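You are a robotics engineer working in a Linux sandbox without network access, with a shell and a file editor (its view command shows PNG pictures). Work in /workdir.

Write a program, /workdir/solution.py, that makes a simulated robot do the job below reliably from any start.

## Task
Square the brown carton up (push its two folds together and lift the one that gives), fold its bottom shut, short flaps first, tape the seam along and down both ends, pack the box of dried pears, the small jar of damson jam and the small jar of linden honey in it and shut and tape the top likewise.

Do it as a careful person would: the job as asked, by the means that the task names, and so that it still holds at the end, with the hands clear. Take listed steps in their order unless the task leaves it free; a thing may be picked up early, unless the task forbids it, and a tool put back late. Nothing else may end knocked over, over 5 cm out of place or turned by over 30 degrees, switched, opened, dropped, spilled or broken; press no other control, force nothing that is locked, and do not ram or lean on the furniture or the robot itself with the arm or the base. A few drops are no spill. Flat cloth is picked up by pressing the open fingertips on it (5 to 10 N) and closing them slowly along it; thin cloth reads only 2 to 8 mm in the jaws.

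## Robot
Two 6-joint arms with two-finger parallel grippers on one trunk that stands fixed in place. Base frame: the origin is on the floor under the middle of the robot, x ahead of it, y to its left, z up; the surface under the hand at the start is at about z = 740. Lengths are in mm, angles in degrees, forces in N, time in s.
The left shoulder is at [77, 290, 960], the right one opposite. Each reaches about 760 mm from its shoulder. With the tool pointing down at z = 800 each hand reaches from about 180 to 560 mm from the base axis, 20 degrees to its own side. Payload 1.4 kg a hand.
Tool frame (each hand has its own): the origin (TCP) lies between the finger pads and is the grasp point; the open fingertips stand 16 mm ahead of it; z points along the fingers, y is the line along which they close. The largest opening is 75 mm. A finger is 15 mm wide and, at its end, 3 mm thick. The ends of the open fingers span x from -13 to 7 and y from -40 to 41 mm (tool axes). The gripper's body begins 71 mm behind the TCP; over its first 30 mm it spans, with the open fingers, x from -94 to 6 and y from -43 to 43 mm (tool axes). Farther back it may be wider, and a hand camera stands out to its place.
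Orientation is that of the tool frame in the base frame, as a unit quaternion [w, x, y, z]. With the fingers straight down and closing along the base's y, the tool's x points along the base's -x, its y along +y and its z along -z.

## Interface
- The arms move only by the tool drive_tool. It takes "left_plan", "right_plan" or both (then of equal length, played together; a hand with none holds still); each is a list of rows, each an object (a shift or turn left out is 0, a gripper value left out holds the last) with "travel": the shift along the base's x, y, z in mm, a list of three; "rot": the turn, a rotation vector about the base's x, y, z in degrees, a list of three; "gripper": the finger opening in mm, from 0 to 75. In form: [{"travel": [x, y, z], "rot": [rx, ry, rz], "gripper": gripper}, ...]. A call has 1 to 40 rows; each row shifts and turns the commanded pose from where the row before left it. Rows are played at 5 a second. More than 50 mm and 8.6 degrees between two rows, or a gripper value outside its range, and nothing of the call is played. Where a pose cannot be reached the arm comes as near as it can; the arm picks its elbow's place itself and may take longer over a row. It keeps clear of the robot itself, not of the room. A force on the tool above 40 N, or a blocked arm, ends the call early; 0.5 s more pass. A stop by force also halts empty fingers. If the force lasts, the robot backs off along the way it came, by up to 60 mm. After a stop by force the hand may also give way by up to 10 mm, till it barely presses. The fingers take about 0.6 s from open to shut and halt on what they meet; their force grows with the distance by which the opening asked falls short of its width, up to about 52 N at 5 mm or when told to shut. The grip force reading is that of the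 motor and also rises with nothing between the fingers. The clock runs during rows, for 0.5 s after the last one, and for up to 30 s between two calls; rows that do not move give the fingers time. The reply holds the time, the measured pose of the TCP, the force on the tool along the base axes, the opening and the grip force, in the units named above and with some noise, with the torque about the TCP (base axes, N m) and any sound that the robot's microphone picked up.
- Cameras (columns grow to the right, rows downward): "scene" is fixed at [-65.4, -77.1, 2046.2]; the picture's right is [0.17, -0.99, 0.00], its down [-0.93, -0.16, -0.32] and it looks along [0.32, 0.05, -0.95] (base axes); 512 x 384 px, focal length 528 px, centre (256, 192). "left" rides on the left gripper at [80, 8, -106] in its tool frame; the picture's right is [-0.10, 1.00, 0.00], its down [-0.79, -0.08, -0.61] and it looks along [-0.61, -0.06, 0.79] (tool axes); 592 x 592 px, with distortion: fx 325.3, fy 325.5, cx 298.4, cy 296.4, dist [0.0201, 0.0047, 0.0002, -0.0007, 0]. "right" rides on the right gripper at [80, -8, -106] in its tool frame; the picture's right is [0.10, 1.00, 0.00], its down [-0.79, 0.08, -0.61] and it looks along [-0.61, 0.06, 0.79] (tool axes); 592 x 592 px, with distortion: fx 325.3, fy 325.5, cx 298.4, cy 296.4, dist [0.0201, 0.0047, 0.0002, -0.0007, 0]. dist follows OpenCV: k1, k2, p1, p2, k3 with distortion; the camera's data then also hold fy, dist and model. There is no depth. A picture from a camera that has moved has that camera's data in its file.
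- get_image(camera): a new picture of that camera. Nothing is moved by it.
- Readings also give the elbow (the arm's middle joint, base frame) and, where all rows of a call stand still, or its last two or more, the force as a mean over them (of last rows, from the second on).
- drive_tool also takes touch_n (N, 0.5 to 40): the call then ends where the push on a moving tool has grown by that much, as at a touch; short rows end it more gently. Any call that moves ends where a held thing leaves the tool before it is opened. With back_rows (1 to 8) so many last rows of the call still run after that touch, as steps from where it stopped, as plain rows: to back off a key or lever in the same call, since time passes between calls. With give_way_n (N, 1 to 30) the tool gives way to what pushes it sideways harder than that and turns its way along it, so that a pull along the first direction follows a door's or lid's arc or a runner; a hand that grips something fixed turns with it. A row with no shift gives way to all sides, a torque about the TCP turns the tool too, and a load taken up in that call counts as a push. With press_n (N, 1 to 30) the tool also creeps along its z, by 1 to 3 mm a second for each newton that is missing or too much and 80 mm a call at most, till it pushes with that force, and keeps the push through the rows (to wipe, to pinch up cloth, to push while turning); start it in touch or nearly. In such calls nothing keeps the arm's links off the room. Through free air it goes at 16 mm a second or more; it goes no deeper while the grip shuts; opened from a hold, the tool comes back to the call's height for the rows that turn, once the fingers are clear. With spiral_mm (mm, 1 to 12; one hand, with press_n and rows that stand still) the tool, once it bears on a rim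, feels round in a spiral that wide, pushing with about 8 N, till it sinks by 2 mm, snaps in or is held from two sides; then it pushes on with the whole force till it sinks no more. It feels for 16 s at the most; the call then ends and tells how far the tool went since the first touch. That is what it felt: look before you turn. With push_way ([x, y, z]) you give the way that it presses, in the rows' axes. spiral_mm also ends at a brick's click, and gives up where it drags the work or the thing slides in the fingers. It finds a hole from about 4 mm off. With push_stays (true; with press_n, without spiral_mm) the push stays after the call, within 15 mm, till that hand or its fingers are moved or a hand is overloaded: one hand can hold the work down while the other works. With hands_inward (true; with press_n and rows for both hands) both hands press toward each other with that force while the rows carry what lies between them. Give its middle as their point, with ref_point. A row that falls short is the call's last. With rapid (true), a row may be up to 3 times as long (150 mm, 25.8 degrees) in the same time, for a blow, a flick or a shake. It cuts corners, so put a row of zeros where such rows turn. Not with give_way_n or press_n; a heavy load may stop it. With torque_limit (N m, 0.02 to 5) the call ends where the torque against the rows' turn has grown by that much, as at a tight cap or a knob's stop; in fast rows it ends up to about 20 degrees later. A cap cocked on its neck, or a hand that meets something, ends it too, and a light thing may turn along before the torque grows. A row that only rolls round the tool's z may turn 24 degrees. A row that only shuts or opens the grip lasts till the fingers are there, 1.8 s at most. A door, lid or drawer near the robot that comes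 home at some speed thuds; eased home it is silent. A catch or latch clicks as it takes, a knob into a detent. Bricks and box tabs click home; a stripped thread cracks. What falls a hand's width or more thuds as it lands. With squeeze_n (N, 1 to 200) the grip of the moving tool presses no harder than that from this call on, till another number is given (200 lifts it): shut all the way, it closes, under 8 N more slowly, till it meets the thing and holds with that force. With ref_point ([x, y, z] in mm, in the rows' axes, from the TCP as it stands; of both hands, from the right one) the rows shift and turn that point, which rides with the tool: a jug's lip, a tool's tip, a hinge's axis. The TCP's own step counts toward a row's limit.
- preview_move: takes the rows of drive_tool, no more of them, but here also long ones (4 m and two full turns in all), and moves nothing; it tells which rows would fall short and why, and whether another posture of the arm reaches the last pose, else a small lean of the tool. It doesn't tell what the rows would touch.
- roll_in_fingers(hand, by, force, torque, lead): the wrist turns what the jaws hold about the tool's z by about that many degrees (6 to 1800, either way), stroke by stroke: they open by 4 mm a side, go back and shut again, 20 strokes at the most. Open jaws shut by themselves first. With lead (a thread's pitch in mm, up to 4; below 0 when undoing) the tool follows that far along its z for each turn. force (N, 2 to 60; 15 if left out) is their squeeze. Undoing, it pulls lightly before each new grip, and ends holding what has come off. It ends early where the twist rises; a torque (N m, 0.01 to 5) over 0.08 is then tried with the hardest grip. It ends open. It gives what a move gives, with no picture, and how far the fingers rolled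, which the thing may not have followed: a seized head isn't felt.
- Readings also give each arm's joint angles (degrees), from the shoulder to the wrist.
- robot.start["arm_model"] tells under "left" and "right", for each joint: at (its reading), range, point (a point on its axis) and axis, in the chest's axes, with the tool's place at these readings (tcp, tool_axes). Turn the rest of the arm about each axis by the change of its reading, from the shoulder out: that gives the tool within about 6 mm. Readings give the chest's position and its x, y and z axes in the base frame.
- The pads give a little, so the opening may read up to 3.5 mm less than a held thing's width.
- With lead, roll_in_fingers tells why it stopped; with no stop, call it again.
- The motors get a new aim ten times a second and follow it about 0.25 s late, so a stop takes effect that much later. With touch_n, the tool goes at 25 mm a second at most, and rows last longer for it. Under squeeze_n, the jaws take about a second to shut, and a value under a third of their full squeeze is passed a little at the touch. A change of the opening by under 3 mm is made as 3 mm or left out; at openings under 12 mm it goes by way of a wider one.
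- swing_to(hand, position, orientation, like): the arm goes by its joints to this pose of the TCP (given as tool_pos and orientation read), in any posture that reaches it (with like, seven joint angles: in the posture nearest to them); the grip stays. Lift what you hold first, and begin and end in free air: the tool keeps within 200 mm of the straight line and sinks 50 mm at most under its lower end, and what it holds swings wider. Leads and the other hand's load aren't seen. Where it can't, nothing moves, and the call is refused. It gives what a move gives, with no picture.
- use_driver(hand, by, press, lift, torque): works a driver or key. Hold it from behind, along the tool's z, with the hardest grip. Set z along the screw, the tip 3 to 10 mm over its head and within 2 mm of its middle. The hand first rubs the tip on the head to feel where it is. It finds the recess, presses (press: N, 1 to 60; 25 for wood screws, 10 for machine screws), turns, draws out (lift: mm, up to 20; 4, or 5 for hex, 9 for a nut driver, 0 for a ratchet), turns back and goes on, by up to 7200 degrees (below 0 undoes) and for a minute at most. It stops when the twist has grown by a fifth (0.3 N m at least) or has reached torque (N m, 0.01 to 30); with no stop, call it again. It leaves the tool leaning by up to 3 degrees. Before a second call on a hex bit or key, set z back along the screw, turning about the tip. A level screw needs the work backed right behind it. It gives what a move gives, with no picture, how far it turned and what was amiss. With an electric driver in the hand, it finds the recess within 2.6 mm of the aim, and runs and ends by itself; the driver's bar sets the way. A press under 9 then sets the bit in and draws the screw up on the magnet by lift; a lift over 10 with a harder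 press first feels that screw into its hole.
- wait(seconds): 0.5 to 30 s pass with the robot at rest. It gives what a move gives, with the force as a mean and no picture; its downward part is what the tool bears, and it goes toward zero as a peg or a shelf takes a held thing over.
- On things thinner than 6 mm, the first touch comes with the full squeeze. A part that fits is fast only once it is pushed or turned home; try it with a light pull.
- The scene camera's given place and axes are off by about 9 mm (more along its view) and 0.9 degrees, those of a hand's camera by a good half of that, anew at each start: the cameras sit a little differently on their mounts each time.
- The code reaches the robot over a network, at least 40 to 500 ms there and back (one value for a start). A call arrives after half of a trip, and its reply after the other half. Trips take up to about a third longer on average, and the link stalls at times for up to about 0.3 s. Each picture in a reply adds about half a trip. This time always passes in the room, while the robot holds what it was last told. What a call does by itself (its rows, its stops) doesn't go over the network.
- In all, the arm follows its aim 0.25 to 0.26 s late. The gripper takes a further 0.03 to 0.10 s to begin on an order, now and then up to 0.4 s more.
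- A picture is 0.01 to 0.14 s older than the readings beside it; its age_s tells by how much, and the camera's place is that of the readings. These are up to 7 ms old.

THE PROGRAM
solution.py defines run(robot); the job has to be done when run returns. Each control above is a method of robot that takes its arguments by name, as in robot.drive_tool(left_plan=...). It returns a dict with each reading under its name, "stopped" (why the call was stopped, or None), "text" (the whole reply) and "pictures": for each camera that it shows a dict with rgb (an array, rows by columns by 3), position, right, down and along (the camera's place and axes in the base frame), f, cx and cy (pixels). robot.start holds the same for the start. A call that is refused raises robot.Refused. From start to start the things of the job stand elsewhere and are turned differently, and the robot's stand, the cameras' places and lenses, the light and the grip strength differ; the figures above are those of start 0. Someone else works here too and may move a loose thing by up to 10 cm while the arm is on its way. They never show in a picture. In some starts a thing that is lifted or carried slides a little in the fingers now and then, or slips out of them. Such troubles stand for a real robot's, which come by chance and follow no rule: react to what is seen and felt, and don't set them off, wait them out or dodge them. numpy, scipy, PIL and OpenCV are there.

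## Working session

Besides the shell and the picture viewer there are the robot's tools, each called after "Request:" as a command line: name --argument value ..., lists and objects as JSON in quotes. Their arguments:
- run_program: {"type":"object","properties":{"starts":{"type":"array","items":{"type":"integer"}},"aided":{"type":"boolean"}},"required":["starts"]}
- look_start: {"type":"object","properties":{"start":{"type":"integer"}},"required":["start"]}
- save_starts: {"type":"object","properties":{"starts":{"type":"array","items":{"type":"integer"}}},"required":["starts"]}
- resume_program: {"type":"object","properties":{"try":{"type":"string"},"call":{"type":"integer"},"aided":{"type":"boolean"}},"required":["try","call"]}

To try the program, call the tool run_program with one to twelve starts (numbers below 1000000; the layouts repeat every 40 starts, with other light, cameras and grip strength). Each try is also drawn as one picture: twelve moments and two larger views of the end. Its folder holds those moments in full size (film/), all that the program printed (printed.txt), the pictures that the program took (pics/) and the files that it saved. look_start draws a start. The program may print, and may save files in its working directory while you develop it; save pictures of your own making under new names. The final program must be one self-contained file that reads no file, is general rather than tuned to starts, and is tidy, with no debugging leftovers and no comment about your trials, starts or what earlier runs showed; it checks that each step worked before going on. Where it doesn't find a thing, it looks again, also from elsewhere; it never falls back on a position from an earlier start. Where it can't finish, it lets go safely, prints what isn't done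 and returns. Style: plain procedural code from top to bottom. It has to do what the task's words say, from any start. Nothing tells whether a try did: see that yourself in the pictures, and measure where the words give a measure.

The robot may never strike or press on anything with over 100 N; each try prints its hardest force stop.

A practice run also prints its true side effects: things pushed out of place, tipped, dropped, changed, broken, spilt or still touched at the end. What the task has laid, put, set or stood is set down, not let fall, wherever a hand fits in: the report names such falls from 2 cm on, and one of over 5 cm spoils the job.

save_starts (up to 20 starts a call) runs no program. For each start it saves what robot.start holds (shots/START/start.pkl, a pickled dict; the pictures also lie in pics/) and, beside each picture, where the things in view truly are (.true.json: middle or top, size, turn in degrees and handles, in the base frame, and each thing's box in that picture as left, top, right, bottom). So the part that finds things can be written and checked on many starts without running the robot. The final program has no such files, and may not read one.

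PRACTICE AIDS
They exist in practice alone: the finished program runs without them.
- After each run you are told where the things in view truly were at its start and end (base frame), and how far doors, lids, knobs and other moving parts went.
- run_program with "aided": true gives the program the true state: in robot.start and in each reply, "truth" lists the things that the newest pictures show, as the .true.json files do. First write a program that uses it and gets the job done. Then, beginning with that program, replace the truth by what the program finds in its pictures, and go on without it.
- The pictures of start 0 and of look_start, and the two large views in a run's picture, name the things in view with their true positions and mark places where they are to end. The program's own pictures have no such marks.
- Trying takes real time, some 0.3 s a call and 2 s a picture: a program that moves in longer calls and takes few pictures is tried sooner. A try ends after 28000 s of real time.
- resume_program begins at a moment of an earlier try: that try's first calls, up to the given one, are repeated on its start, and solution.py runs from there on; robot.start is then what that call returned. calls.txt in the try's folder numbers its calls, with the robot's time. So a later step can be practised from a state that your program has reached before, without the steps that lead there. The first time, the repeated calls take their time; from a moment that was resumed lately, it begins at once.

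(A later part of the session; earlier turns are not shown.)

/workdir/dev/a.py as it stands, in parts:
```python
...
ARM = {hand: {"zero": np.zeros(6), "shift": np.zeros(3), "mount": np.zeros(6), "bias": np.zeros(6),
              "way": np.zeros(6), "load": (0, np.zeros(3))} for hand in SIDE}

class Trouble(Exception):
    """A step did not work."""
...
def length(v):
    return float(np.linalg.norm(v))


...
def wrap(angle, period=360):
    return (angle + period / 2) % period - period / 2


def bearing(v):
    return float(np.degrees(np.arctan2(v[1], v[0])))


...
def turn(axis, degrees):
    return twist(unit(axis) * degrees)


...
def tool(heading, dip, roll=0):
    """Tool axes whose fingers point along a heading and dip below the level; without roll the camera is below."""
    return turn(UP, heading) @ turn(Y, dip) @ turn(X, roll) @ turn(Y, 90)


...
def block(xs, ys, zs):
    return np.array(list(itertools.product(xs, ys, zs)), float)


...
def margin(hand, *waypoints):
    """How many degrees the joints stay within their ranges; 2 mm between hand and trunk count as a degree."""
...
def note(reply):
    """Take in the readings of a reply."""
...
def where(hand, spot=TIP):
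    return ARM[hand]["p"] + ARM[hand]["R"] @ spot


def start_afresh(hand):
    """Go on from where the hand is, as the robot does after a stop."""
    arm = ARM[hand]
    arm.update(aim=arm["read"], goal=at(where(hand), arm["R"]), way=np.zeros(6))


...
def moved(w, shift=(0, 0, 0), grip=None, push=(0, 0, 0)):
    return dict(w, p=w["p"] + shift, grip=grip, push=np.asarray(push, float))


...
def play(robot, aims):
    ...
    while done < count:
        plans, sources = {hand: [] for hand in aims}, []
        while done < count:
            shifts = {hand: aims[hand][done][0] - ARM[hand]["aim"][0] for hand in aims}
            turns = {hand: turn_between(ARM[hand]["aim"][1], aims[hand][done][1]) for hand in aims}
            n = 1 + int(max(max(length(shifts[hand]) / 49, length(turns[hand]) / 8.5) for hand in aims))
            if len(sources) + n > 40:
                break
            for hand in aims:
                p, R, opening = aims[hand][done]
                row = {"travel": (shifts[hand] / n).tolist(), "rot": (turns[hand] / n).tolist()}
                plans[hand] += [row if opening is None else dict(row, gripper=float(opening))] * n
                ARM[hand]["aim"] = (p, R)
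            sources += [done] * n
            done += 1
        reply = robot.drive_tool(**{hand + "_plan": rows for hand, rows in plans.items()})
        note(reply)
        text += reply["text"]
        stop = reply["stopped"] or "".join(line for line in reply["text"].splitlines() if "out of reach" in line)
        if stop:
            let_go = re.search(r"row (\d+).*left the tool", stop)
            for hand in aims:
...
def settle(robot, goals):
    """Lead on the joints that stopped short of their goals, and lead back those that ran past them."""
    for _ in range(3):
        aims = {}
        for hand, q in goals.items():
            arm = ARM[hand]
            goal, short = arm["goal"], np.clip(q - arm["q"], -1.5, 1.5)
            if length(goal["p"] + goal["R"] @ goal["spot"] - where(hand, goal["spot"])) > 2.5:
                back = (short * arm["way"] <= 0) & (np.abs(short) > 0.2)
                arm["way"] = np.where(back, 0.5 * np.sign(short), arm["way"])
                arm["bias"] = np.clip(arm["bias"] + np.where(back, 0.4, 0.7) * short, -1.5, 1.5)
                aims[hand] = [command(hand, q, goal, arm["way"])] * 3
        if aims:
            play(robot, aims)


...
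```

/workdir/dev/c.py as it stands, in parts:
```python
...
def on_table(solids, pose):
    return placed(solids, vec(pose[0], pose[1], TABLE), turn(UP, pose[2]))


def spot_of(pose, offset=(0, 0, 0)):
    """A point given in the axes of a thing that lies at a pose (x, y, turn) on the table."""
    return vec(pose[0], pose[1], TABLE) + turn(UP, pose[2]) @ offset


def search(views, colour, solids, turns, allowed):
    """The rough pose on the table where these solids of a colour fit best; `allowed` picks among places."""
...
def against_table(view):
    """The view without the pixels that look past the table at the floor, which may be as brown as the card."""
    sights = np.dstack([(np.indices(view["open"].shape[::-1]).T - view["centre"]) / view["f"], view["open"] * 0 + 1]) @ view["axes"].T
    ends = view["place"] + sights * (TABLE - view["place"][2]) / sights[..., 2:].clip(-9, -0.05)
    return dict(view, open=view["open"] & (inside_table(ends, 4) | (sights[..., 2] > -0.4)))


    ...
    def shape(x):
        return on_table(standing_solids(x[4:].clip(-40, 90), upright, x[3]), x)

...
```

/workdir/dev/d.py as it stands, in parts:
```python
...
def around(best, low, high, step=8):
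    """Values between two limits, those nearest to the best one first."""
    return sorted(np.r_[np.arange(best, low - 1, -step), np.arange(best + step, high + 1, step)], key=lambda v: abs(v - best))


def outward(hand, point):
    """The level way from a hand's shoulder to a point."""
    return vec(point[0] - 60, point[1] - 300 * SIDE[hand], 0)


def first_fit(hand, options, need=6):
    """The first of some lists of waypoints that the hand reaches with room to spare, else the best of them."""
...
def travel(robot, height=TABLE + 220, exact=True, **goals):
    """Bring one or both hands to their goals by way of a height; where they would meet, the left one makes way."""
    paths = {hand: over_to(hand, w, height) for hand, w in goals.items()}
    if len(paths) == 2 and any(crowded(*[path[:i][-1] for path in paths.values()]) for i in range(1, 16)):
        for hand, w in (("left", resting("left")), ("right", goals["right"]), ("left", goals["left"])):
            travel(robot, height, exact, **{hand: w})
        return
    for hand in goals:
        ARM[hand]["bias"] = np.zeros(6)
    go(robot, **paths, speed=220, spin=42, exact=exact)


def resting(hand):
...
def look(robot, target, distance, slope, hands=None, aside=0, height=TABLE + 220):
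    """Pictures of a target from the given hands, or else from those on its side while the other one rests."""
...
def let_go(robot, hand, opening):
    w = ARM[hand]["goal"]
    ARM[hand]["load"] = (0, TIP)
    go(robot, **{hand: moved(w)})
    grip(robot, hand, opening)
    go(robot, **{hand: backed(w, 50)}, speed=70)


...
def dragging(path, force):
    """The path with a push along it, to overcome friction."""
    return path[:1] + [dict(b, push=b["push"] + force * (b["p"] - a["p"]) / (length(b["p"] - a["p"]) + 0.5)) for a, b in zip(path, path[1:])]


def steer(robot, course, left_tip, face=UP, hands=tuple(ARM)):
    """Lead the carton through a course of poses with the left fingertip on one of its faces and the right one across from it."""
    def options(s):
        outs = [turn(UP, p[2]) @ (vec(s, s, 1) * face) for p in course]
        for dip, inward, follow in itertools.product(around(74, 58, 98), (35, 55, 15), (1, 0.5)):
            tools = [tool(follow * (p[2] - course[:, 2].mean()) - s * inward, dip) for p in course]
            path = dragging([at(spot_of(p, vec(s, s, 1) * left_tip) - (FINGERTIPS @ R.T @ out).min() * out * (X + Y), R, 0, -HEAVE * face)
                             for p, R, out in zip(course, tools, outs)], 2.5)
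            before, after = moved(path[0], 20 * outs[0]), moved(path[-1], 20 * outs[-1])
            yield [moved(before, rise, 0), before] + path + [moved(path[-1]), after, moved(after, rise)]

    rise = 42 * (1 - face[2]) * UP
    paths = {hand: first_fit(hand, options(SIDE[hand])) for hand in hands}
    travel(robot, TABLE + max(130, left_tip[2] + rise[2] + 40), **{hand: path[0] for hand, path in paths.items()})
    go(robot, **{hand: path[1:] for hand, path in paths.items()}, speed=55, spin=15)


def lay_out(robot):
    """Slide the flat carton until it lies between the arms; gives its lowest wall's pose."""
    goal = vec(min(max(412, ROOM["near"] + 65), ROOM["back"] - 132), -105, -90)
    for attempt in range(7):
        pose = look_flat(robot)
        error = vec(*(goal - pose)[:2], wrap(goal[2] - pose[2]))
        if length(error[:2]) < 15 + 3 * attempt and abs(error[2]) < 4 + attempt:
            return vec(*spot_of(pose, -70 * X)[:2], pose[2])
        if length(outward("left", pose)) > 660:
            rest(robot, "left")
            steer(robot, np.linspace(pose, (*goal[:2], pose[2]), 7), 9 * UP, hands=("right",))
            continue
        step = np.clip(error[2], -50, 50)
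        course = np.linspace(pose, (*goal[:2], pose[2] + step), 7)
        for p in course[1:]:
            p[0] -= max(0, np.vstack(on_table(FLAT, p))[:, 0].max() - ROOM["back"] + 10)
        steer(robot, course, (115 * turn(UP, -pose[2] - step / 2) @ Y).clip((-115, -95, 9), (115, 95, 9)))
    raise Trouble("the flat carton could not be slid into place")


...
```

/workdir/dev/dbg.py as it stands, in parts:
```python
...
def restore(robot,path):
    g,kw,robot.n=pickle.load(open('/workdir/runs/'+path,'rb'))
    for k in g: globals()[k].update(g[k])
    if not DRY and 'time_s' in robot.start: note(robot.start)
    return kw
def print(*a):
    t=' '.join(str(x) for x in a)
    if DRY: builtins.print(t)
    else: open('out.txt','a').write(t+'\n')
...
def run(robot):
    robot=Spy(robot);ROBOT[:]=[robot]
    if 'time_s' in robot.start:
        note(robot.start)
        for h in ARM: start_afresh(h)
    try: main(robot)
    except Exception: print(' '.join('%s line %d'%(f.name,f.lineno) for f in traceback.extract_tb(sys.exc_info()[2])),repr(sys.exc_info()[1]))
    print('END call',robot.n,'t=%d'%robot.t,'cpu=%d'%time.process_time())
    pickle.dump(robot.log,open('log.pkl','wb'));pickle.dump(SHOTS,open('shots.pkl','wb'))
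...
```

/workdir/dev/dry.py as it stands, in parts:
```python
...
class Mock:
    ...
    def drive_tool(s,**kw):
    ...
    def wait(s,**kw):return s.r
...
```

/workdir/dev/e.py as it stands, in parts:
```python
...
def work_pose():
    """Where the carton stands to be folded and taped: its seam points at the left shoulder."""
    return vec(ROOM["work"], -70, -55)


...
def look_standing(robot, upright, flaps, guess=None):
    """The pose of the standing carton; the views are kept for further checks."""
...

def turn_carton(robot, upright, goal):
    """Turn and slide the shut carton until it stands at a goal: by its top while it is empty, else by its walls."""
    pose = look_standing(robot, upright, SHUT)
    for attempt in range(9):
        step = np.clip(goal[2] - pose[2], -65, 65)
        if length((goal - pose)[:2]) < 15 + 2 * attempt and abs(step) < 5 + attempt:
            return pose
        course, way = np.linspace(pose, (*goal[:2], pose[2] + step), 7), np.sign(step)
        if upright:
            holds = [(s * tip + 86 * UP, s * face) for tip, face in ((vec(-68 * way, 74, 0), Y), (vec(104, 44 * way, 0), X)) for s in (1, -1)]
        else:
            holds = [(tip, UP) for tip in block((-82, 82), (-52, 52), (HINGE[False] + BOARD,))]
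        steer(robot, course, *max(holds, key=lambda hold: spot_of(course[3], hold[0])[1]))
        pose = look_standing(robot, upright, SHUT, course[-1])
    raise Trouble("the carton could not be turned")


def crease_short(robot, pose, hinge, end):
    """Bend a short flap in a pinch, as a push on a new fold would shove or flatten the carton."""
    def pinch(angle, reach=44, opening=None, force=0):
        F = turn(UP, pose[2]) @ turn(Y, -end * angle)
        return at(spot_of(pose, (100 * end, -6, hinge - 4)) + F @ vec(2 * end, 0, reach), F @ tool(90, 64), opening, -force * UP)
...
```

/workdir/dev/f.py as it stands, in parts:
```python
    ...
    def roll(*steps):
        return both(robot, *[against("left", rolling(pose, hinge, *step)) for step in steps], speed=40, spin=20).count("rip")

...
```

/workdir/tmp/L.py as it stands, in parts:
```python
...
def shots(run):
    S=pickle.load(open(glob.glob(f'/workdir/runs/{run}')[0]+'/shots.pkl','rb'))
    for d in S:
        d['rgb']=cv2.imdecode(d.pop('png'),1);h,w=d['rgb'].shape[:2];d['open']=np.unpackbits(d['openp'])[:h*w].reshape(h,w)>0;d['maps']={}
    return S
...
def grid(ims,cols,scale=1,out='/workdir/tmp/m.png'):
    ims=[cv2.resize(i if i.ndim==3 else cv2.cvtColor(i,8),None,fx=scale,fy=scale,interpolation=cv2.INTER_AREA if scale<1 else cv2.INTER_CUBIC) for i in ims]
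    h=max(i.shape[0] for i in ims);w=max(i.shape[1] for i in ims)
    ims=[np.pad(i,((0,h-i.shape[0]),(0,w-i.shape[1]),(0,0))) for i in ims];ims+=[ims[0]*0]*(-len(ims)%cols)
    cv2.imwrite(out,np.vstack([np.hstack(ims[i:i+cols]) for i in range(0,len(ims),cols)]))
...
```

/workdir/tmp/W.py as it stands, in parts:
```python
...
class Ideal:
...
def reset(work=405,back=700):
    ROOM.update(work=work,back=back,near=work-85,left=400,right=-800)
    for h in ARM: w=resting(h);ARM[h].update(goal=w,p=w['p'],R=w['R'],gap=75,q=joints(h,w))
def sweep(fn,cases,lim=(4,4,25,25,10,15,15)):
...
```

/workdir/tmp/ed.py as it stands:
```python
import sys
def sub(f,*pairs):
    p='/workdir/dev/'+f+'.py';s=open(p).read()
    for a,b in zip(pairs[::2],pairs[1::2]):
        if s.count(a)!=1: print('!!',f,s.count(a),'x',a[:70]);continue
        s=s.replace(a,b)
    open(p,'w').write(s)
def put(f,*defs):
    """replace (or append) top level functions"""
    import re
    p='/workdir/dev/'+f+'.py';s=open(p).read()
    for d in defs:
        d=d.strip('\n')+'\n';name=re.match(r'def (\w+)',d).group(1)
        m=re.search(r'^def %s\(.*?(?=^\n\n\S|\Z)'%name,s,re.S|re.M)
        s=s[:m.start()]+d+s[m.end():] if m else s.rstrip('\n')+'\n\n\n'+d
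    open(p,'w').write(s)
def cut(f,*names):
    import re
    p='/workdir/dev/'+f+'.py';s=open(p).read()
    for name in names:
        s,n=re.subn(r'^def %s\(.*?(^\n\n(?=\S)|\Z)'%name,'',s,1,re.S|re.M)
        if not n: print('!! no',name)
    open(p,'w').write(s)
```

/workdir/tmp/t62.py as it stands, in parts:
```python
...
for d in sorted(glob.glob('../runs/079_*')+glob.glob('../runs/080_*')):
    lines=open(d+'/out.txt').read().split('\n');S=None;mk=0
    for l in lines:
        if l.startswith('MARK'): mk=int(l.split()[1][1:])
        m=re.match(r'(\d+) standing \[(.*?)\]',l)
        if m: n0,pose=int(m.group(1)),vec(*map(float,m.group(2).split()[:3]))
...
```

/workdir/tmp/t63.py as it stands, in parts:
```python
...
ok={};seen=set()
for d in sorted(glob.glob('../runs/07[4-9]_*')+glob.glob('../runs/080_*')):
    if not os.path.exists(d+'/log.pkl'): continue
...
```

Request:
run_program --starts '[0]' --aided true

```text
start 0: the program ran to its end; ended at 12 s after 9 calls; force stops 0; side effects: none; picture: runs/081_start0/film.png
truly, at the start (base frame, mm): brown carton middle [322.0, -118.0, 742.0], turned -3.0 degrees; box of dried pears middle [477.0, 220.0, 770.0], turned 63.0 degrees; brown carton inside top [320.0, -163.0, 813.0], turned -3.0 degrees; small jar of damson jam middle [380.0, 163.0, 776.0], turned 171.0 degrees; small jar of linden honey middle [363.0, 263.0, 776.0], turned 80.0 degrees; brown carton left wall middle [292.0, -117.0, 748.0], turned to 2.0 degrees (shut 90.0, open 0.0); brown carton left top flap middle [296.0, -34.0, 748.0], turned to 0.0 degrees (shut 90.0, open 0.0); brown carton front top flap middle [326.0, -32.0, 742.0], turned to 0.0 degrees (shut 90.0, open 0.0); brown carton left bottom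 flap middle [288.0, -199.0, 748.0], turned to 0.0 degrees (shut 90.0, open 0.0); brown carton front bottom flap middle [318.0, -204.0, 742.0], turned to 0.0 degrees (shut 90.0, open 0.0); brown carton back wall middle [462.0, -125.0, 751.0], turned to 178.0 degrees (shut 90.0, open 0.0); brown carton back top flap middle [466.0, -38.0, 751.0], turned to 0.0 degrees (shut 90.0, open 0.0); brown carton back bottom flap middle [458.0, -211.0, 751.0], turned to 0.0 degrees (shut 90.0, open 0.0); carton leaflet middle [696.0, -101.0, 873.0], turned -80.0 degrees; red tape gun middle [451.0, -459.0, 769.0], turned 10.0 degrees
truly, at the end (base frame, mm): brown carton middle [322.0, -118.0, 742.0], turned -3.0 degrees; box of dried pears middle [477.0, 220.0, 770.0], turned 63.0 degrees; brown carton inside top [320.0, -163.0, 813.0], turned -3.0 degrees; small jar of damson jam middle [380.0, 163.0, 776.0], turned 171.0 degrees; small jar of linden honey middle [363.0, 263.0, 776.0], turned 80.0 degrees; brown carton back wall middle [462.0, -125.0, 751.0], turned to 178.0 degrees (shut 90.0, open 0.0); brown carton front bottom flap middle [318.0, -204.0, 742.0], turned to 0.0 degrees (shut 90.0, open 0.0); brown carton back bottom flap middle [458.0, -211.0, 751.0], turned to 0.0 degrees (shut 90.0, open 0.0); brown carton left wall middle [292.0, -117.0, 748.0], turned to 2.0 degrees (shut 90.0, open 0.0); brown carton left bottom flap middle [288.0, -199.0, 748.0], turned to 0.0 degrees (shut 90.0, open 0.0); brown carton front top flap middle [326.0, -32.0, 742.0], turned to 0.0 degrees (shut 90.0, open 0.0); brown carton back top flap middle [466.0, -38.0, 751.0], turned to 0.0 degrees (shut 90.0, open 0.0); brown carton left top flap middle [296.0, -34.0, 748.0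], turned to 0.0 degrees (shut 90.0, open 0.0); carton leaflet middle [696.0, -101.0, 873.0], turned -80.0 degrees; red tape gun middle [451.0, -459.0, 769.0], turned 10.0 degrees
truly, parts that move: brown carton left wall turns from 90 (shut) to 0 (open) degrees: 2 at the start, 2 to 2 on the way, 2 at the end; brown carton left top flap turns from 90 (shut) to 0 (open) degrees: 0 at the start, 0 to 0 on the way, 0 at the end; brown carton front top flap turns from 90 (shut) to 0 (open) degrees: 0 at the start, 0 to 0 on the way, 0 at the end; brown carton left bottom flap turns from 90 (shut) to 0 (open) degrees: 0 at the start, 0 to 0 on the way, 0 at the end; brown carton front bottom flap turns from 90 (shut) to 0 (open) degrees: 0 at the start, 0 to 0 on the way, 0 at the end; brown carton back wall turns from 90 (shut) to 0 (open) degrees: 178 at the start, 178 to 178 on the way, 178 at the end; brown carton back top flap turns from 90 (shut) to 0 (open) degrees: 0 at the start, 0 to 0 on the way, 0 at the end; brown carton back bottom flap turns from 90 (shut) to 0 (open) degrees: 0 at the start, 0 to 0 on the way, 0 at the end
start 0.0 [312.2, 116.8, 970.5] [319.4, -97.2, 969.7] 75.1 None
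drive 1.3 [370.0, 176.2, 917.8] [377.3, -156.7, 917.7] 10.2 None
['stopped', 'text', 'every row is in reach', 'truth', 'pictures'] every row is in reach
wait 3.4 [372.1, 176.4, 917.1] [379.9, -156.9, 917.1] 10.2 None
swing 4.4 [371.9, 176.2, 917.5] [379.8, -156.9, 917.0] 10.2 None
swing 5.4 [371.9, 176.2, 917.6] [379.8, -157.0, 916.9] 10.2 None
['time_s: 5.4']
again 8.8 [371.9, 177.0, 920.9] [377.5, -156.8, 916.6] 10.2 None
again 12.1 [370.5, 176.0, 925.7] [378.0, -158.1, 917.6] 10.2 None
```

```bash
cd /workdir && cat > solution.py <<'E'
def run(robot):
    def show(n,r): print(n,r['left_tool_pos'],r['right_tool_pos'])
    def cycle(v):
        w=[-x for x in v];m=lambda v:[v[0],-v[1],v[2]]
        robot.drive_tool(left_plan=[{"travel":v}]*3+[{"travel":w}]*3,right_plan=[{"travel":m(v)}]*3+[{"travel":m(w)}]*3)
        r=robot.wait(seconds=1);show('again',r);return r
    robot.drive_tool(left_plan=[{"travel":[20,20,-20],"gripper":10}]*3,right_plan=[{"travel":[18,-26.5,-20]}]*3)
    for k in range(3): r=cycle([-20,-20,20])
    show('swing',robot.swing_to(hand='left',position=[372.2,176.8,910.5],orientation=robot.start['left_orientation'],like=r['left_joint angles']))
    for k in range(3): r=cycle([-20,-20,20])
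E
```

```text
(no output)
```

Request:
run_program --starts '[0]' --aided true

```text
start 0: the program ran to its end; ended at 25 s after 14 calls; force stops 0; side effects: none; picture: runs/082_start0/film.png
truly, at the start (base frame, mm): brown carton middle [322.0, -118.0, 742.0], turned -3.0 degrees; box of dried pears middle [477.0, 220.0, 770.0], turned 63.0 degrees; brown carton inside top [320.0, -163.0, 813.0], turned -3.0 degrees; small jar of damson jam middle [380.0, 163.0, 776.0], turned 171.0 degrees; small jar of linden honey middle [363.0, 263.0, 776.0], turned 80.0 degrees; brown carton left wall middle [292.0, -117.0, 748.0], turned to 2.0 degrees (shut 90.0, open 0.0); brown carton left top flap middle [296.0, -34.0, 748.0], turned to 0.0 degrees (shut 90.0, open 0.0); brown carton front top flap middle [326.0, -32.0, 742.0], turned to 0.0 degrees (shut 90.0, open 0.0); brown carton left bottom flap middle [288.0, -199.0, 748.0], turned to 0.0 degrees (shut 90.0, open 0.0); brown carton front bottom flap middle [318.0, -204.0, 742.0], turned to 0.0 degrees (shut 90.0, open 0.0); brown carton back wall middle [462.0, -125.0, 751.0], turned to 178.0 degrees (shut 90.0, open 0.0); brown carton back top flap middle [466.0, -38.0, 751.0], turned to 0.0 degrees (shut 90.0, open 0.0); brown carton back bottom flap middle [458.0, -211.0, 751.0], turned to 0.0 degrees (shut 90.0, open 0.0); carton leaflet middle [696.0, -101.0, 873.0], turned -80.0 degrees; red tape gun middle [451.0, -459.0, 769.0], turned 10.0 degrees
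truly, at the end (base frame, mm): brown carton middle [322.0, -118.0, 742.0], turned -3.0 degrees; box of dried pears middle [477.0, 220.0, 770.0], turned 63.0 degrees; brown carton inside top [320.0, -163.0, 813.0], turned -3.0 degrees; small jar of damson jam middle [380.0, 163.0, 776.0], turned 171.0 degrees; small jar of linden honey middle [363.0, 263.0, 776.0], turned 80.0 degrees; brown carton front bottom flap middle [318.0, -204.0, 742.0], turned to 0.0 degrees (shut 90.0, open 0.0); brown carton left bottom flap middle [288.0, -199.0, 748.0], turned to 0.0 degrees (shut 90.0, open 0.0); brown carton back bottom flap middle [458.0, -211.0, 751.0], turned to 0.0 degrees (shut 90.0, open 0.0); brown carton back wall middle [462.0, -125.0, 751.0], turned to 178.0 degrees (shut 90.0, open 0.0); brown carton left wall middle [292.0, -117.0, 748.0], turned to 2.0 degrees (shut 90.0, open 0.0); brown carton front top flap middle [326.0, -32.0, 742.0], turned to 0.0 degrees (shut 90.0, open 0.0); brown carton left top flap middle [296.0, -34.0, 748.0], turned to 0.0 degrees (shut 90.0, open 0.0); brown carton back top flap middle [466.0, -38.0, 751.0], turned to 0.0 degrees (shut 90.0, open 0.0); red tape gun middle [451.0, -459.0, 769.0], turned 10.0 degrees; carton leaflet middle [696.0, -101.0, 873.0], turned -80.0 degrees
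truly, parts that move: brown carton left wall turns from 90 (shut) to 0 (open) degrees: 2 at the start, 2 to 2 on the way, 2 at the end; brown carton left top flap turns from 90 (shut) to 0 (open) degrees: 0 at the start, 0 to 0 on the way, 0 at the end; brown carton front top flap turns from 90 (shut) to 0 (open) degrees: 0 at the start, 0 to 0 on the way, 0 at the end; brown carton left bottom flap turns from 90 (shut) to 0 (open) degrees: 0 at the start, 0 to 0 on the way, 0 at the end; brown carton front bottom flap turns from 90 (shut) to 0 (open) degrees: 0 at the start, 0 to 0 on the way, 0 at the end; brown carton back wall turns from 90 (shut) to 0 (open) degrees: 178 at the start, 178 to 178 on the way, 178 at the end; brown carton back top flap turns from 90 (shut) to 0 (open) degrees: 0 at the start, 0 to 0 on the way, 0 at the end; brown carton back bottom flap turns from 90 (shut) to 0 (open) degrees: 0 at the start, 0 to 0 on the way, 0 at the end
again [371.1, 175.4, 914.5] [373.5, -176.6, 917.4]
again [369.0, 172.6, 918.4] [375.2, -176.5, 917.5]
again [373.2, 175.8, 917.0] [372.6, -174.9, 918.3]
swing [372.9, 175.7, 916.9] [372.6, -174.9, 918.2]
again [372.2, 175.6, 916.7] [371.6, -175.2, 916.1]
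again [373.6, 176.9, 917.7] [372.9, -176.9, 918.7]
again [373.3, 175.5, 917.1] [373.6, -174.6, 916.1]
```

```bash
cd /workdir; cat > tmp/t61.py <<'E'
from L import *
S=[v for v in shots('080_start2') if v['n']>400];print([v['n'] for v in S])
im=cv2.imread('../runs/080_start2/film.png');print(im.shape)
h,w=im.shape[:2]
grid([im[int(h*.55):]],1,0.8)
E
cd tmp && python3 t61.py; sed -n 9,17p ../dev/c.py; sed -n 32,77p ../dev/c.py; grep -n "^def against_table" -A10 ../dev/c.py | cut -d- -f2-;  grep -n "^def standing_solids" -A6 ../dev/c.py | cut -d- -f2-; cat ../dev/dry.py
```

```text
[]
(1000, 1280, 3)
GOODS = {BOX: ("green", PEARS), "jar of damson jam": ("red", LID), "jar of linden honey": ("yellow", LID)}
GUN = [block((-153, -23), (-29, -7), (14, 44)), drum(38, 53, 54) + vec(38, 7.5, 0)]  # its red handle and hub
ROOM = {"white": {}, "clear": TABLE + 130}


def ramp(value, low, high):
    return np.clip((value - low) / (high - low), 0, 1)


def table_grid(z):
    x, y = np.mgrid[140:800:4.0, -800:560:4.0]
    return np.dstack([x, y, np.full_like(x, z)])


def balance(views):
    """Note the hue that the bare table has in each camera."""
    for camera in {view["camera"] for view in views}:
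        samples = [sample(view, hues(view), table_grid(TABLE)[55:110, 80:280]) for view in views if view["camera"] == camera]
        seen = np.vstack([values[shown & (values[..., 2] < 5.5)] for values, shown in samples])
        seen = seen[np.argsort(seen[:, 0] + seen[:, 1])]
        ROOM["white"][camera] = np.median(seen[len(seen) // 8:len(seen) * 3 // 8], axis=0)


def tint(view, colour):
    """How surely each pixel has a colour, from 0 to 1."""
    a, b, light = np.moveaxis(hues(view) - ROOM["white"][view["camera"]], 2, 0)
    if colour == "card":
        return ramp(a + b, 0.14, 0.28) * ramp(a, 0.03, 0.09) * ramp(a - b, 0.35, 0.2)
    if colour == "green":
        return ramp(b - a, 0.15, 0.3) * ramp(-a - 0.15 * b, -0.02, 0.03)
    if colour == "red":
        return ramp(a - b, 0.15, 0.45)
    if colour == "yellow":
        return ramp(b - 2 * a, 0.04, 0.17) * ramp(b, 0.12, 0.28) * np.maximum(ramp(a + 0.15 * b, -0.02, 0.03), view["rgb"][..., 0] > 245)
    return ramp(np.hypot(a, b), 0.22, 0.14) * ramp(light, -1.0, -0.7)


def plan_view(views, colour, z):
    """A map of the level z: above 0 where the views agree that it has the colour, below 0 where they deny it."""
    grid, votes, count = table_grid(z), 0, 0.5
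    for view in views:
        values, shown = sample(view, tint(view, colour), grid)
        votes, count = votes + shown * (2 * values - 1), count + shown
    return np.float32(votes / count)


def on_table(solids, pose):
    return placed(solids, vec(pose[0], pose[1], TABLE), turn(UP, pose[2]))


def spot_of(pose, offset=(0, 0, 0)):
    """A point given in the axes of a thing that lies at a pose (x, y, turn) on the table."""
    return vec(pose[0], pose[1], TABLE) + turn(UP, pose[2]) @ offset


155:def against_table(view):
    """The view without the pixels that look past the table at the floor, which may be as brown as the card."""
    sights = np.dstack([(np.indices(view["open"].shape[::-1]).T - view["centre"]) / view["f"], view["open"] * 0 + 1]) @ view["axes"].T
    ends = view["place"] + sights * (TABLE - view["place"][2]) / sights[..., 2:].clip(-9, -0.05)
    return dict(view, open=view["open"] & (inside_table(ends, 4) | (sights[..., 2] > -0.4)))


def find_flat(views):
    """The pose of the flat carton; its x leads from the end with the short wall on top to that with the long one."""
    views = [against_table(view) for view in views]
    guess = search(views, "card", FLAT, range(0, 180, 5), lambda grid: inside_table(grid, 30))
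222:def standing_solids(flaps, upright, corner=90):
    """The carton on its shut bottom, or bottom up on the edges of its open top flaps."""
    return placed(carton_solids(corner, flaps, (90 * upright,) * 4), (54.2 if upright else 120.5) * UP, np.eye(3))


def find_standing(views, guess, flaps, upright):
    """The pose of the standing carton, from guesses of it and of the angles of its upper flaps."""
import sys,pickle,json,os,runpy,numpy as np
from scipy.spatial.transform import Rotation as Rot
os.makedirs('/workdir/tmp/dry',exist_ok=True);os.chdir('/workdir/tmp/dry')
S=int(os.environ.get('S',1))
G={'__name__':'sol'};exec(compile(open('/workdir/solution.py').read(),'solution.py','exec'),G)
G['DRY']=True
class Mock:
    class Refused(Exception):pass
    def __init__(s):
        s.start=pickle.load(open(f'/workdir/shots/{S}/start.pkl','rb'))
        s.start['truth']=sum([json.load(open(f'/workdir/shots/{S}/pics/000_{c}.true.json'))['things'] for c in('scene','left','right')],[])
        s.r=dict(s.start,text='rip',stopped=None);s.lo={h:np.full(6,999.) for h in G['SIDE']};s.hi={h:np.full(6,-999.) for h in G['SIDE']};s.t=0
    def drive_tool(s,**kw):
        r=dict(s.r)
        for h in('left','right'):
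            a=G['ARM'][h];p,R=a['aim'];rows=kw.get(h+'_plan',[])
            p2,R2=p,R
            for row in rows:
                if 'gripper' in row:r[h+'_opening']=max(3,row['gripper'])
            for row in rows[::-1]:
                q=G['joints_for'](h,p2,R2);s.lo[h]=np.minimum(s.lo[h],q);s.hi[h]=np.maximum(s.hi[h],q)
                p2=p2-row.get('travel',[0,0,0]);R2=Rot.from_rotvec(-np.radians(row.get('rot',[0,0,0]))).as_matrix()@R2
            x,y,z,w=Rot.from_matrix(R).as_quat();r[h+'_tool_pos']=list(p);r[h+'_orientation']=[w,x,y,z]
            r[h+'_joint angles']=list(np.insert(G['joints_for'](h,p,R),2,0))
        s.t+=0.7+0.2*len(kw.get('left_plan',kw.get('right_plan')))
        r.pop('truth',None);s.r=r;return r
    def wait(s,**kw):return s.r
    def get_image(s,**kw):return {'pictures':s.start['pictures']}
m=Mock()
G['print']=lambda *a,**k: (print(*a) if 'line ' in str(a) or 'rouble' in str(a) or 'DONE' in str(a) or os.environ.get('V') else None)
G['run'](m)
for h in m.lo:print('dry',h,m.lo[h].round(),m.hi[h].round(),'t=%d'%m.t)
```

View /workdir/tmp/m.png

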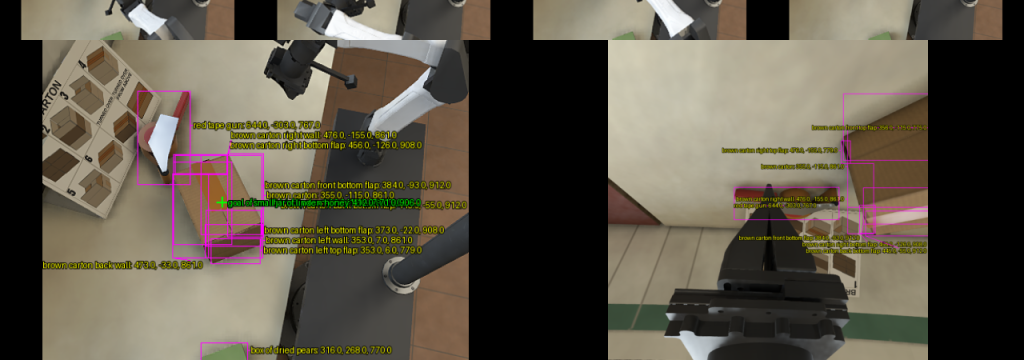

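```bash
cd /workdir && cp -r dev dev_bak080 && cd tmp && cat > e1.py <<'E'
from ed import *
put('a','''
def start_afresh(robot, hand):
    """Go on from where the hand is, without any push."""
    arm = ARM[hand]
    arm.update(aim=arm["read"], goal=at(where(hand), arm["R"]), way=np.zeros(6))
    anchor(robot, hand)
''')
sub('a','def start_afresh(robot, hand):','''def anchor(robot, hand):
    """Make the pose from which the robot counts its rows the one that is reckoned with here; a stop leaves it unknown."""
    arm = ARM[hand]
    try:
        reply = robot.swing_to(hand=hand, position=arm["aim"][0].tolist(), like=np.insert(arm["motors"], 2, 0).tolist(),
                               orientation=np.roll(Rotation.from_matrix(arm["aim"][1]).as_quat(), 1).tolist())
        note(reply)
        arm["adrift"] = bool(reply["stopped"])
    except robot.Refused:
        arm["adrift"] = True


def off_goal(hand):
    """How far the hand's working point is from where it was last sent."""
    goal = ARM[hand]["goal"]
    return where(hand, goal["spot"]) - goal["p"] - goal["R"] @ goal["spot"]


def start_afresh(robot, hand):''',
'''"way": np.zeros(6), "load": (0, np.zeros(3))}''','''"way": np.zeros(6), "load": (0, np.zeros(3)), "adrift": False}''',
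'''            for hand in aims:
                start_afresh(hand)
            if not let_go or any(ARM[hand]["load"][0] and ARM[hand]["gap"] < 12 for hand in aims):
                raise Trouble("a move was stopped (%s)" % stop)
            done = sources[min(int(let_go.group(1)), len(sources)) - 1]
''','''            nearly = "meet" not in stop and re.search(r"row (\\d+): .*short by \\d\\.\\d mm and \\d\\.\\d deg", stop)
            for hand in ARM:
                ARM[hand]["adrift"] = True
            for hand in aims:
                start_afresh(robot, hand)
            if not (let_go or nearly) or any(ARM[hand]["load"][0] and ARM[hand]["gap"] < 12 for hand in aims):
                raise Trouble("a move was stopped (%s)" % stop)
            done = sources[min(int((let_go or nearly).group(1)), len(sources)) - 1] + bool(nearly)
''',
'''            if length(goal["p"] + goal["R"] @ goal["spot"] - where(hand, goal["spot"])) > 2.5:''','''            if length(off_goal(hand)) > 2.5:''')
sub('d','''        ARM[hand]["bias"] = np.zeros(6)
''','''        ARM[hand]["bias"] = np.zeros(6)
        if ARM[hand]["adrift"]:
            anchor(robot, hand)
''','''    w = ARM[hand]["goal"]
    ARM[hand]["load"] = (0, TIP)
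    go(robot, **{hand: moved(w)})
''','''    w = moved(ARM[hand]["goal"], max(0, off_goal(hand)[2] - 4) * UP)
    ARM[hand]["load"] = (0, TIP)
    go(robot, **{hand: w})
''')
put('d','''
def steer(robot, course, left_tip, hands=tuple(ARM), press=4):
    """Lead the carton through a course of poses with the left fingertip on its top and the right one across from it."""
    def options(s):
        for dip, inward, follow in itertools.product(around(74, 58, 98), (35, 55, 15), (1, 0.5)):
            path = dragging([at(spot_of(p, vec(s, s, 1) * left_tip), tool(follow * (p[2] - course[:, 2].mean()) - s * inward, dip), 0, -press * UP)
                             for p in course], 0.6 * press)
            yield [moved(path[0], 20 * UP, 0)] + path + [moved(path[-1]), moved(path[-1], 20 * UP)]

    follow_paths(robot, {hand: first_fit(hand, options(SIDE[hand])) for hand in hands}, TABLE + max(130, left_tip[2] + 40))
''')
sub('d','def steer(robot','''def follow_paths(robot, paths, height):
    travel(robot, height, **{hand: path[0] for hand, path in paths.items()})
    go(robot, **{hand: path[1:] for hand, path in paths.items()}, speed=55, spin=15)


def steer(robot''','9 * UP, hands=("right",))','9 * UP, ("right",))')
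put('e','''
def turn_carton(robot, upright, goal):
    """Turn and slide the shut carton until it stands at a goal: by its top while it is empty, else by its walls."""
    pose, top = look_standing(robot, upright, SHUT), HINGE[upright] + BOARD
    for attempt in range(11):
        away, angle = length((goal - pose)[:2]), goal[2] - pose[2]
        if away < 15 + 2 * attempt and abs(angle) < 4 + attempt:
            return pose
        way, by_walls = np.copysign(1, angle), upright and away < 40 and abs(angle) > 4 + attempt
        tips = [s * vec(*tip, top) for tip in ((-66 * way, 74), (104, 42 * way)) for s in (1, -1)] if by_walls else block((-80, 80), (-53, 53), (top,))
        # The arms keep clear of each other while the left fingertip stays within 62 degrees of the carton's left.
        room, tip = max(((wrap(62 - way * (bearing(tip) + pose[2] - 90) + 53) - 53, tip) for tip in tips), key=lambda option: option[0])
        step = 0 if upright and not by_walls else way * min(abs(angle), room, 70)
        course = np.linspace(pose, (*goal[:2], pose[2] + step), 7)
        if by_walls:
            shove_round(robot, course, tip)
        else:
            steer(robot, course, tip if step else (90 * turn(UP, -pose[2]) @ Y).clip((-80, -53, top), (80, 53, top)), press=5 + 4 * upright)
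        pose = look_standing(robot, upright, SHUT, course[-1])
    raise Trouble("the carton could not be turned")
''')
sub('e','def turn_carton(robot','''def shove_round(robot, course, left_tip):
    """Turn the carton with a finger on either of two opposite walls; it can follow the course only across these walls."""
    face = np.trunc(left_tip / (100, 70, 999))
    outs = [turn(UP, p[2]) @ face for p in course]
    for i, out in enumerate(outs[1:]):
        course[i + 1, :2] = course[i, :2] + 0.3 * out[:2] * ((course[-1] - course[i]) @ out)

    def options(hand):
        s = SIDE[hand]
        for lean, aside in itertools.product(around(0, -16, 32), (65, 50, 35, 20)):
            spots = [spot_of(p, vec(s, s, 1) * (left_tip + 12 * face)) for p in course]
            path = [at(spot, turn(np.cross(outward(hand, spot), UP), lean) @ tool(bearing(s * out) - s * aside, 90), 0, -2.5 * s * out, -22 * UP)
                    for spot, out in zip(spots, outs)]
            before, after = moved(path[0], 18 * s * outs[0]), moved(path[-1], 15 * s * outs[-1])
            yield [moved(before, 55 * UP, 0), before] + path + [moved(path[-1]), after, moved(after, 55 * UP)]

    follow_paths(robot, {hand: first_fit(hand, options(hand)) for hand in ARM}, TABLE + left_tip[2] + 40)


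def turn_carton(robot''')
sub('h','            start_afresh(hand)','            start_afresh(robot, hand)','        start_afresh(hand)\n    for done','        start_afresh(robot, hand)\n    for done')
sub('dbg','for h in ARM: start_afresh(h)','for h in ARM: ARM[h].update(aim=ARM[h]["read"],goal=at(where(h),ARM[h]["R"]))',"    for k in g: globals()[k].update(g[k])\n","    for k in g: globals()[k].update(g[k])\n    for h in ARM: ARM[h].setdefault('adrift',True)\n")
sub('dry',"    def wait(s,**kw):return s.r","    def wait(s,**kw):return s.r\n    swing_to=wait")
E
python3 e1.py; cat > t56.py <<'E'
from W import *
import L
def f(work,dx,dy,dyaw,up):
    reset(work,work+142);ROOM['carton']=vec(work+dx,-70+dy,125+dyaw)
    def ls(r,u,fl,g=None):
        g=ROOM['carton'] if g is None else g;look(r, spot_of(g, 0.8 * HINGE[u] * UP), 420, 56, None, -20, TABLE + HINGE[u] + 100);Q.append(g.round());return g
    Q=[];L.look_standing=ls;turn_carton(Ideal(),up,work_pose())
    if not up: ROOM['carton']=work_pose();turn_carton(Ideal(),up,vec(work,-60,-94))
    if dx>0 and dy<0 and dyaw>0 and work>400: print(*Q)
ALL[0]=1
for up in (False,True): sweep(f,list(itertools.product((385,429),(-15,15),(-20,10),(-8,8),(up,))))
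E
python3 t56.py
```

```text
[444. -90. 133.] [429. -70.  63.] [429. -70.  -6.] [429. -70. -55.] [429. -70. -55.] [429. -60. -94.]
turn_carton:94 [  6   7 200 260 294 176 999]
follow_paths:376 [  6   7  41  56 143 138 999]
follow_paths:377 [  7  12  42  59 130 138 999]
turn_carton:109 [  6   9  42  57 174 175 999]
(385, -15, -20, -8, True) the left hand finds no way to its work
turn_carton:94 [  8   6 151 187 245 175 999]
follow_paths:376 [  7   6 132 143  84 180 999]
follow_paths:377 [  6  11  64  91  27 180 999]
turn_carton:109 [  8   6  94 122  85 181 999]
```

```bash
cd /workdir/tmp && cat > t64.py <<'E'
from W import *
import L
reset(429,571)
for hand,s in SIDE.items():
  for tip,face,y0,y1 in (((104,-42,108),X,133,60),((-66,-74,108),-Y,60+180,-10+180),((104,-42,108),X,170,120)):
    R=[]
    for lean,aside in itertools.product(range(-16,49,8),(80,65,50,35,20,0,-20,-35,-50)):
        m=min(margin(hand,*[at(sp:=spot_of(p,vec(s,s,1)*(tip+12*face)),turn(np.cross(outward(hand,sp),UP),lean)@tool(bearing(s*turn(UP,p[2])@face)-s*aside,90),spot=-22*UP) for p in np.linspace((x,-70,y0),(x,-70,y1),4)]) for x in(400,444))
        R.append((round(m),lean,aside))
    print(hand,tip,sorted(R)[::-1][:5])
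E
python3 t64.py
```

```text
left (104, -42, 108) [(30, 40, 80), (29, 32, 80), (26, 48, 80), (15, 48, 65), (15, 40, 65)]
left (-66, -74, 108) [(12, 40, 80), (12, 32, 80), (12, 24, 80), (11, 48, 80), (-3, 24, 65)]
left (104, -42, 108) [(-20, 32, 80), (-20, 24, 80), (-20, 16, 80), (-20, 8, 80), (-21, 48, 80)]
right (104, -42, 108) [(28, 8, 65), (26, 24, 50), (26, 16, 50), (26, 8, 50), (24, 16, 65)]
right (-66, -74, 108) [(32, 8, 50), (31, 16, 35), (31, 8, 35), (30, 24, 35), (28, 16, 50)]
right (104, -42, 108) [(51, 32, 80), (50, 32, 65), (48, 32, 50), (47, 32, 35), (46, 32, 20)]
```

```bash
cd /workdir/tmp && cat > e1.py <<'E'
from ed import *
put('e','''
def shove_round(robot, course, left_tip):
    """Turn the carton with a finger on either of two opposite walls; it can follow the course only across these walls."""
    face = np.trunc(left_tip / (100, 70, 999))
    outs = [turn(UP, p[2]) @ face for p in course]
    for i, out in enumerate(outs[1:]):
        course[i + 1, :2] = course[i, :2] + 0.3 * out[:2] * ((course[-1] - course[i]) @ out)

    def options(hand):
        s = SIDE[hand]
        spots = [spot_of(p, vec(s, s, 1) * (left_tip + 12 * face)) for p in course]
        for lean, aside in itertools.product(around(0, -16, 40), (40, 25, 10, 0)):
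            path = [at(spot, turn(np.cross(outward(hand, spot), UP), lean) @ tool(0.75 * wrap(bearing(out) - 90) + s * aside, 90),
                       0, -2.5 * s * out, -22 * UP) for spot, out in zip(spots, outs)]
            before, after = moved(path[0], 20 * s * outs[0]), moved(path[-1], 15 * s * outs[-1])
            yield [moved(before, 55 * UP, 0), before] + path + [moved(path[-1]), after, moved(after, 55 * UP)]

    follow_paths(robot, {hand: first_fit(hand, options(hand)) for hand in ARM}, TABLE + left_tip[2] + 40)
''')
E
python3 e1.py; sed -i 's/for up in (False,True)/for up in (True,)/' t56.py; python3 t56.py
cat > t65.py <<'E'
from L import *
import re,L
from multiprocessing import Pool
def job(a):
    run,n,pose=a;room(run);V=[against_table(v) for v in shots(run) if v['n'] in(n-1,n)];o=[]
    for g in (pose+(15,5,3),pose+(-15,-5,-3)):
        x,sh=fit(V,'card',lambda x:on_table([block((-103.5,103.5),(-x[3]/2,x[3]/2),(0,322-x[3]))],x),(*g,161),(12,12,5,12));o.append('%s %.2f'%(np.r_[x[:3]-pose,x[3]].round().astype(int),sh))
    return run[4:],n,*o
J=[]
for d in sorted(glob.glob('../runs/080_*')):
    t=open(d+'/out.txt').read()
    if 'MARK m6' in t:
        for m in list(re.finditer(r'(\d+) standing \[(.*?)\]',t[:t.index('MARK m6')]))[-2:]: J.append((d[8:],int(m.group(1)),vec(*map(float,m.group(2).split()[:3]))))
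with Pool(4) as p:
    for r in p.map(job,J): print(*r)
E
python3 t65.py
```

```text
[444. -90. 133.] [438. -74.  63.] [434. -70.  -7.] [431. -69. -55.]
turn_carton:94 [  8   6 151 187 245 175 999]
follow_paths:376 [   3    6   58   68 -110  152  999] L(385, -15, -20, 8, True) leaf(385, 15, 10, 8, True)
follow_paths:377 [   3    7   52   74 -146  151  999] L(385, -15, -20, 8, True) leaf(385, 15, 10, 8, True)
turn_carton:109 [  6   6  77 104  41 181 999]
start10 396 [  1  -2  -2 153] 0.93 [ -1  -2  -1 149] 0.93
start10 414 [  2  -1  -1 151] 0.97 [  2   0  -1 151] 0.97
start12 398 [ -3  -4   0 143] 0.94 [ -2  -3   0 144] 0.94
start12 418 [  3  -3   0 153] 0.93 [  1  -2   1 149] 0.93
start56 446 [  2   1  -1 152] 0.95 [ -1   0  -4 153] 0.95
start56 465 [  2  -2  -1 150] 0.95 [  2  -2  -1 151] 0.95
start62 443 [ -1  -4   0 146] 0.95 [ -2  -3   0 146] 0.95
start62 463 [  3  -3   0 153] 0.96 [  2  -3   0 153] 0.95
start7 423 [ -2  -3   1 144] 0.95 [ -2  -3   1 143] 0.94
start7 443 [ 13  -3   0 175] 0.94 [ 13  -3   0 175] 0.94
start9 441 [  2   0  -1 153] 0.90 [  0  -1   0 149] 0.90
start9 460 [  5  -7   0 158] 0.94 [  1  -3   0 149] 0.94
```

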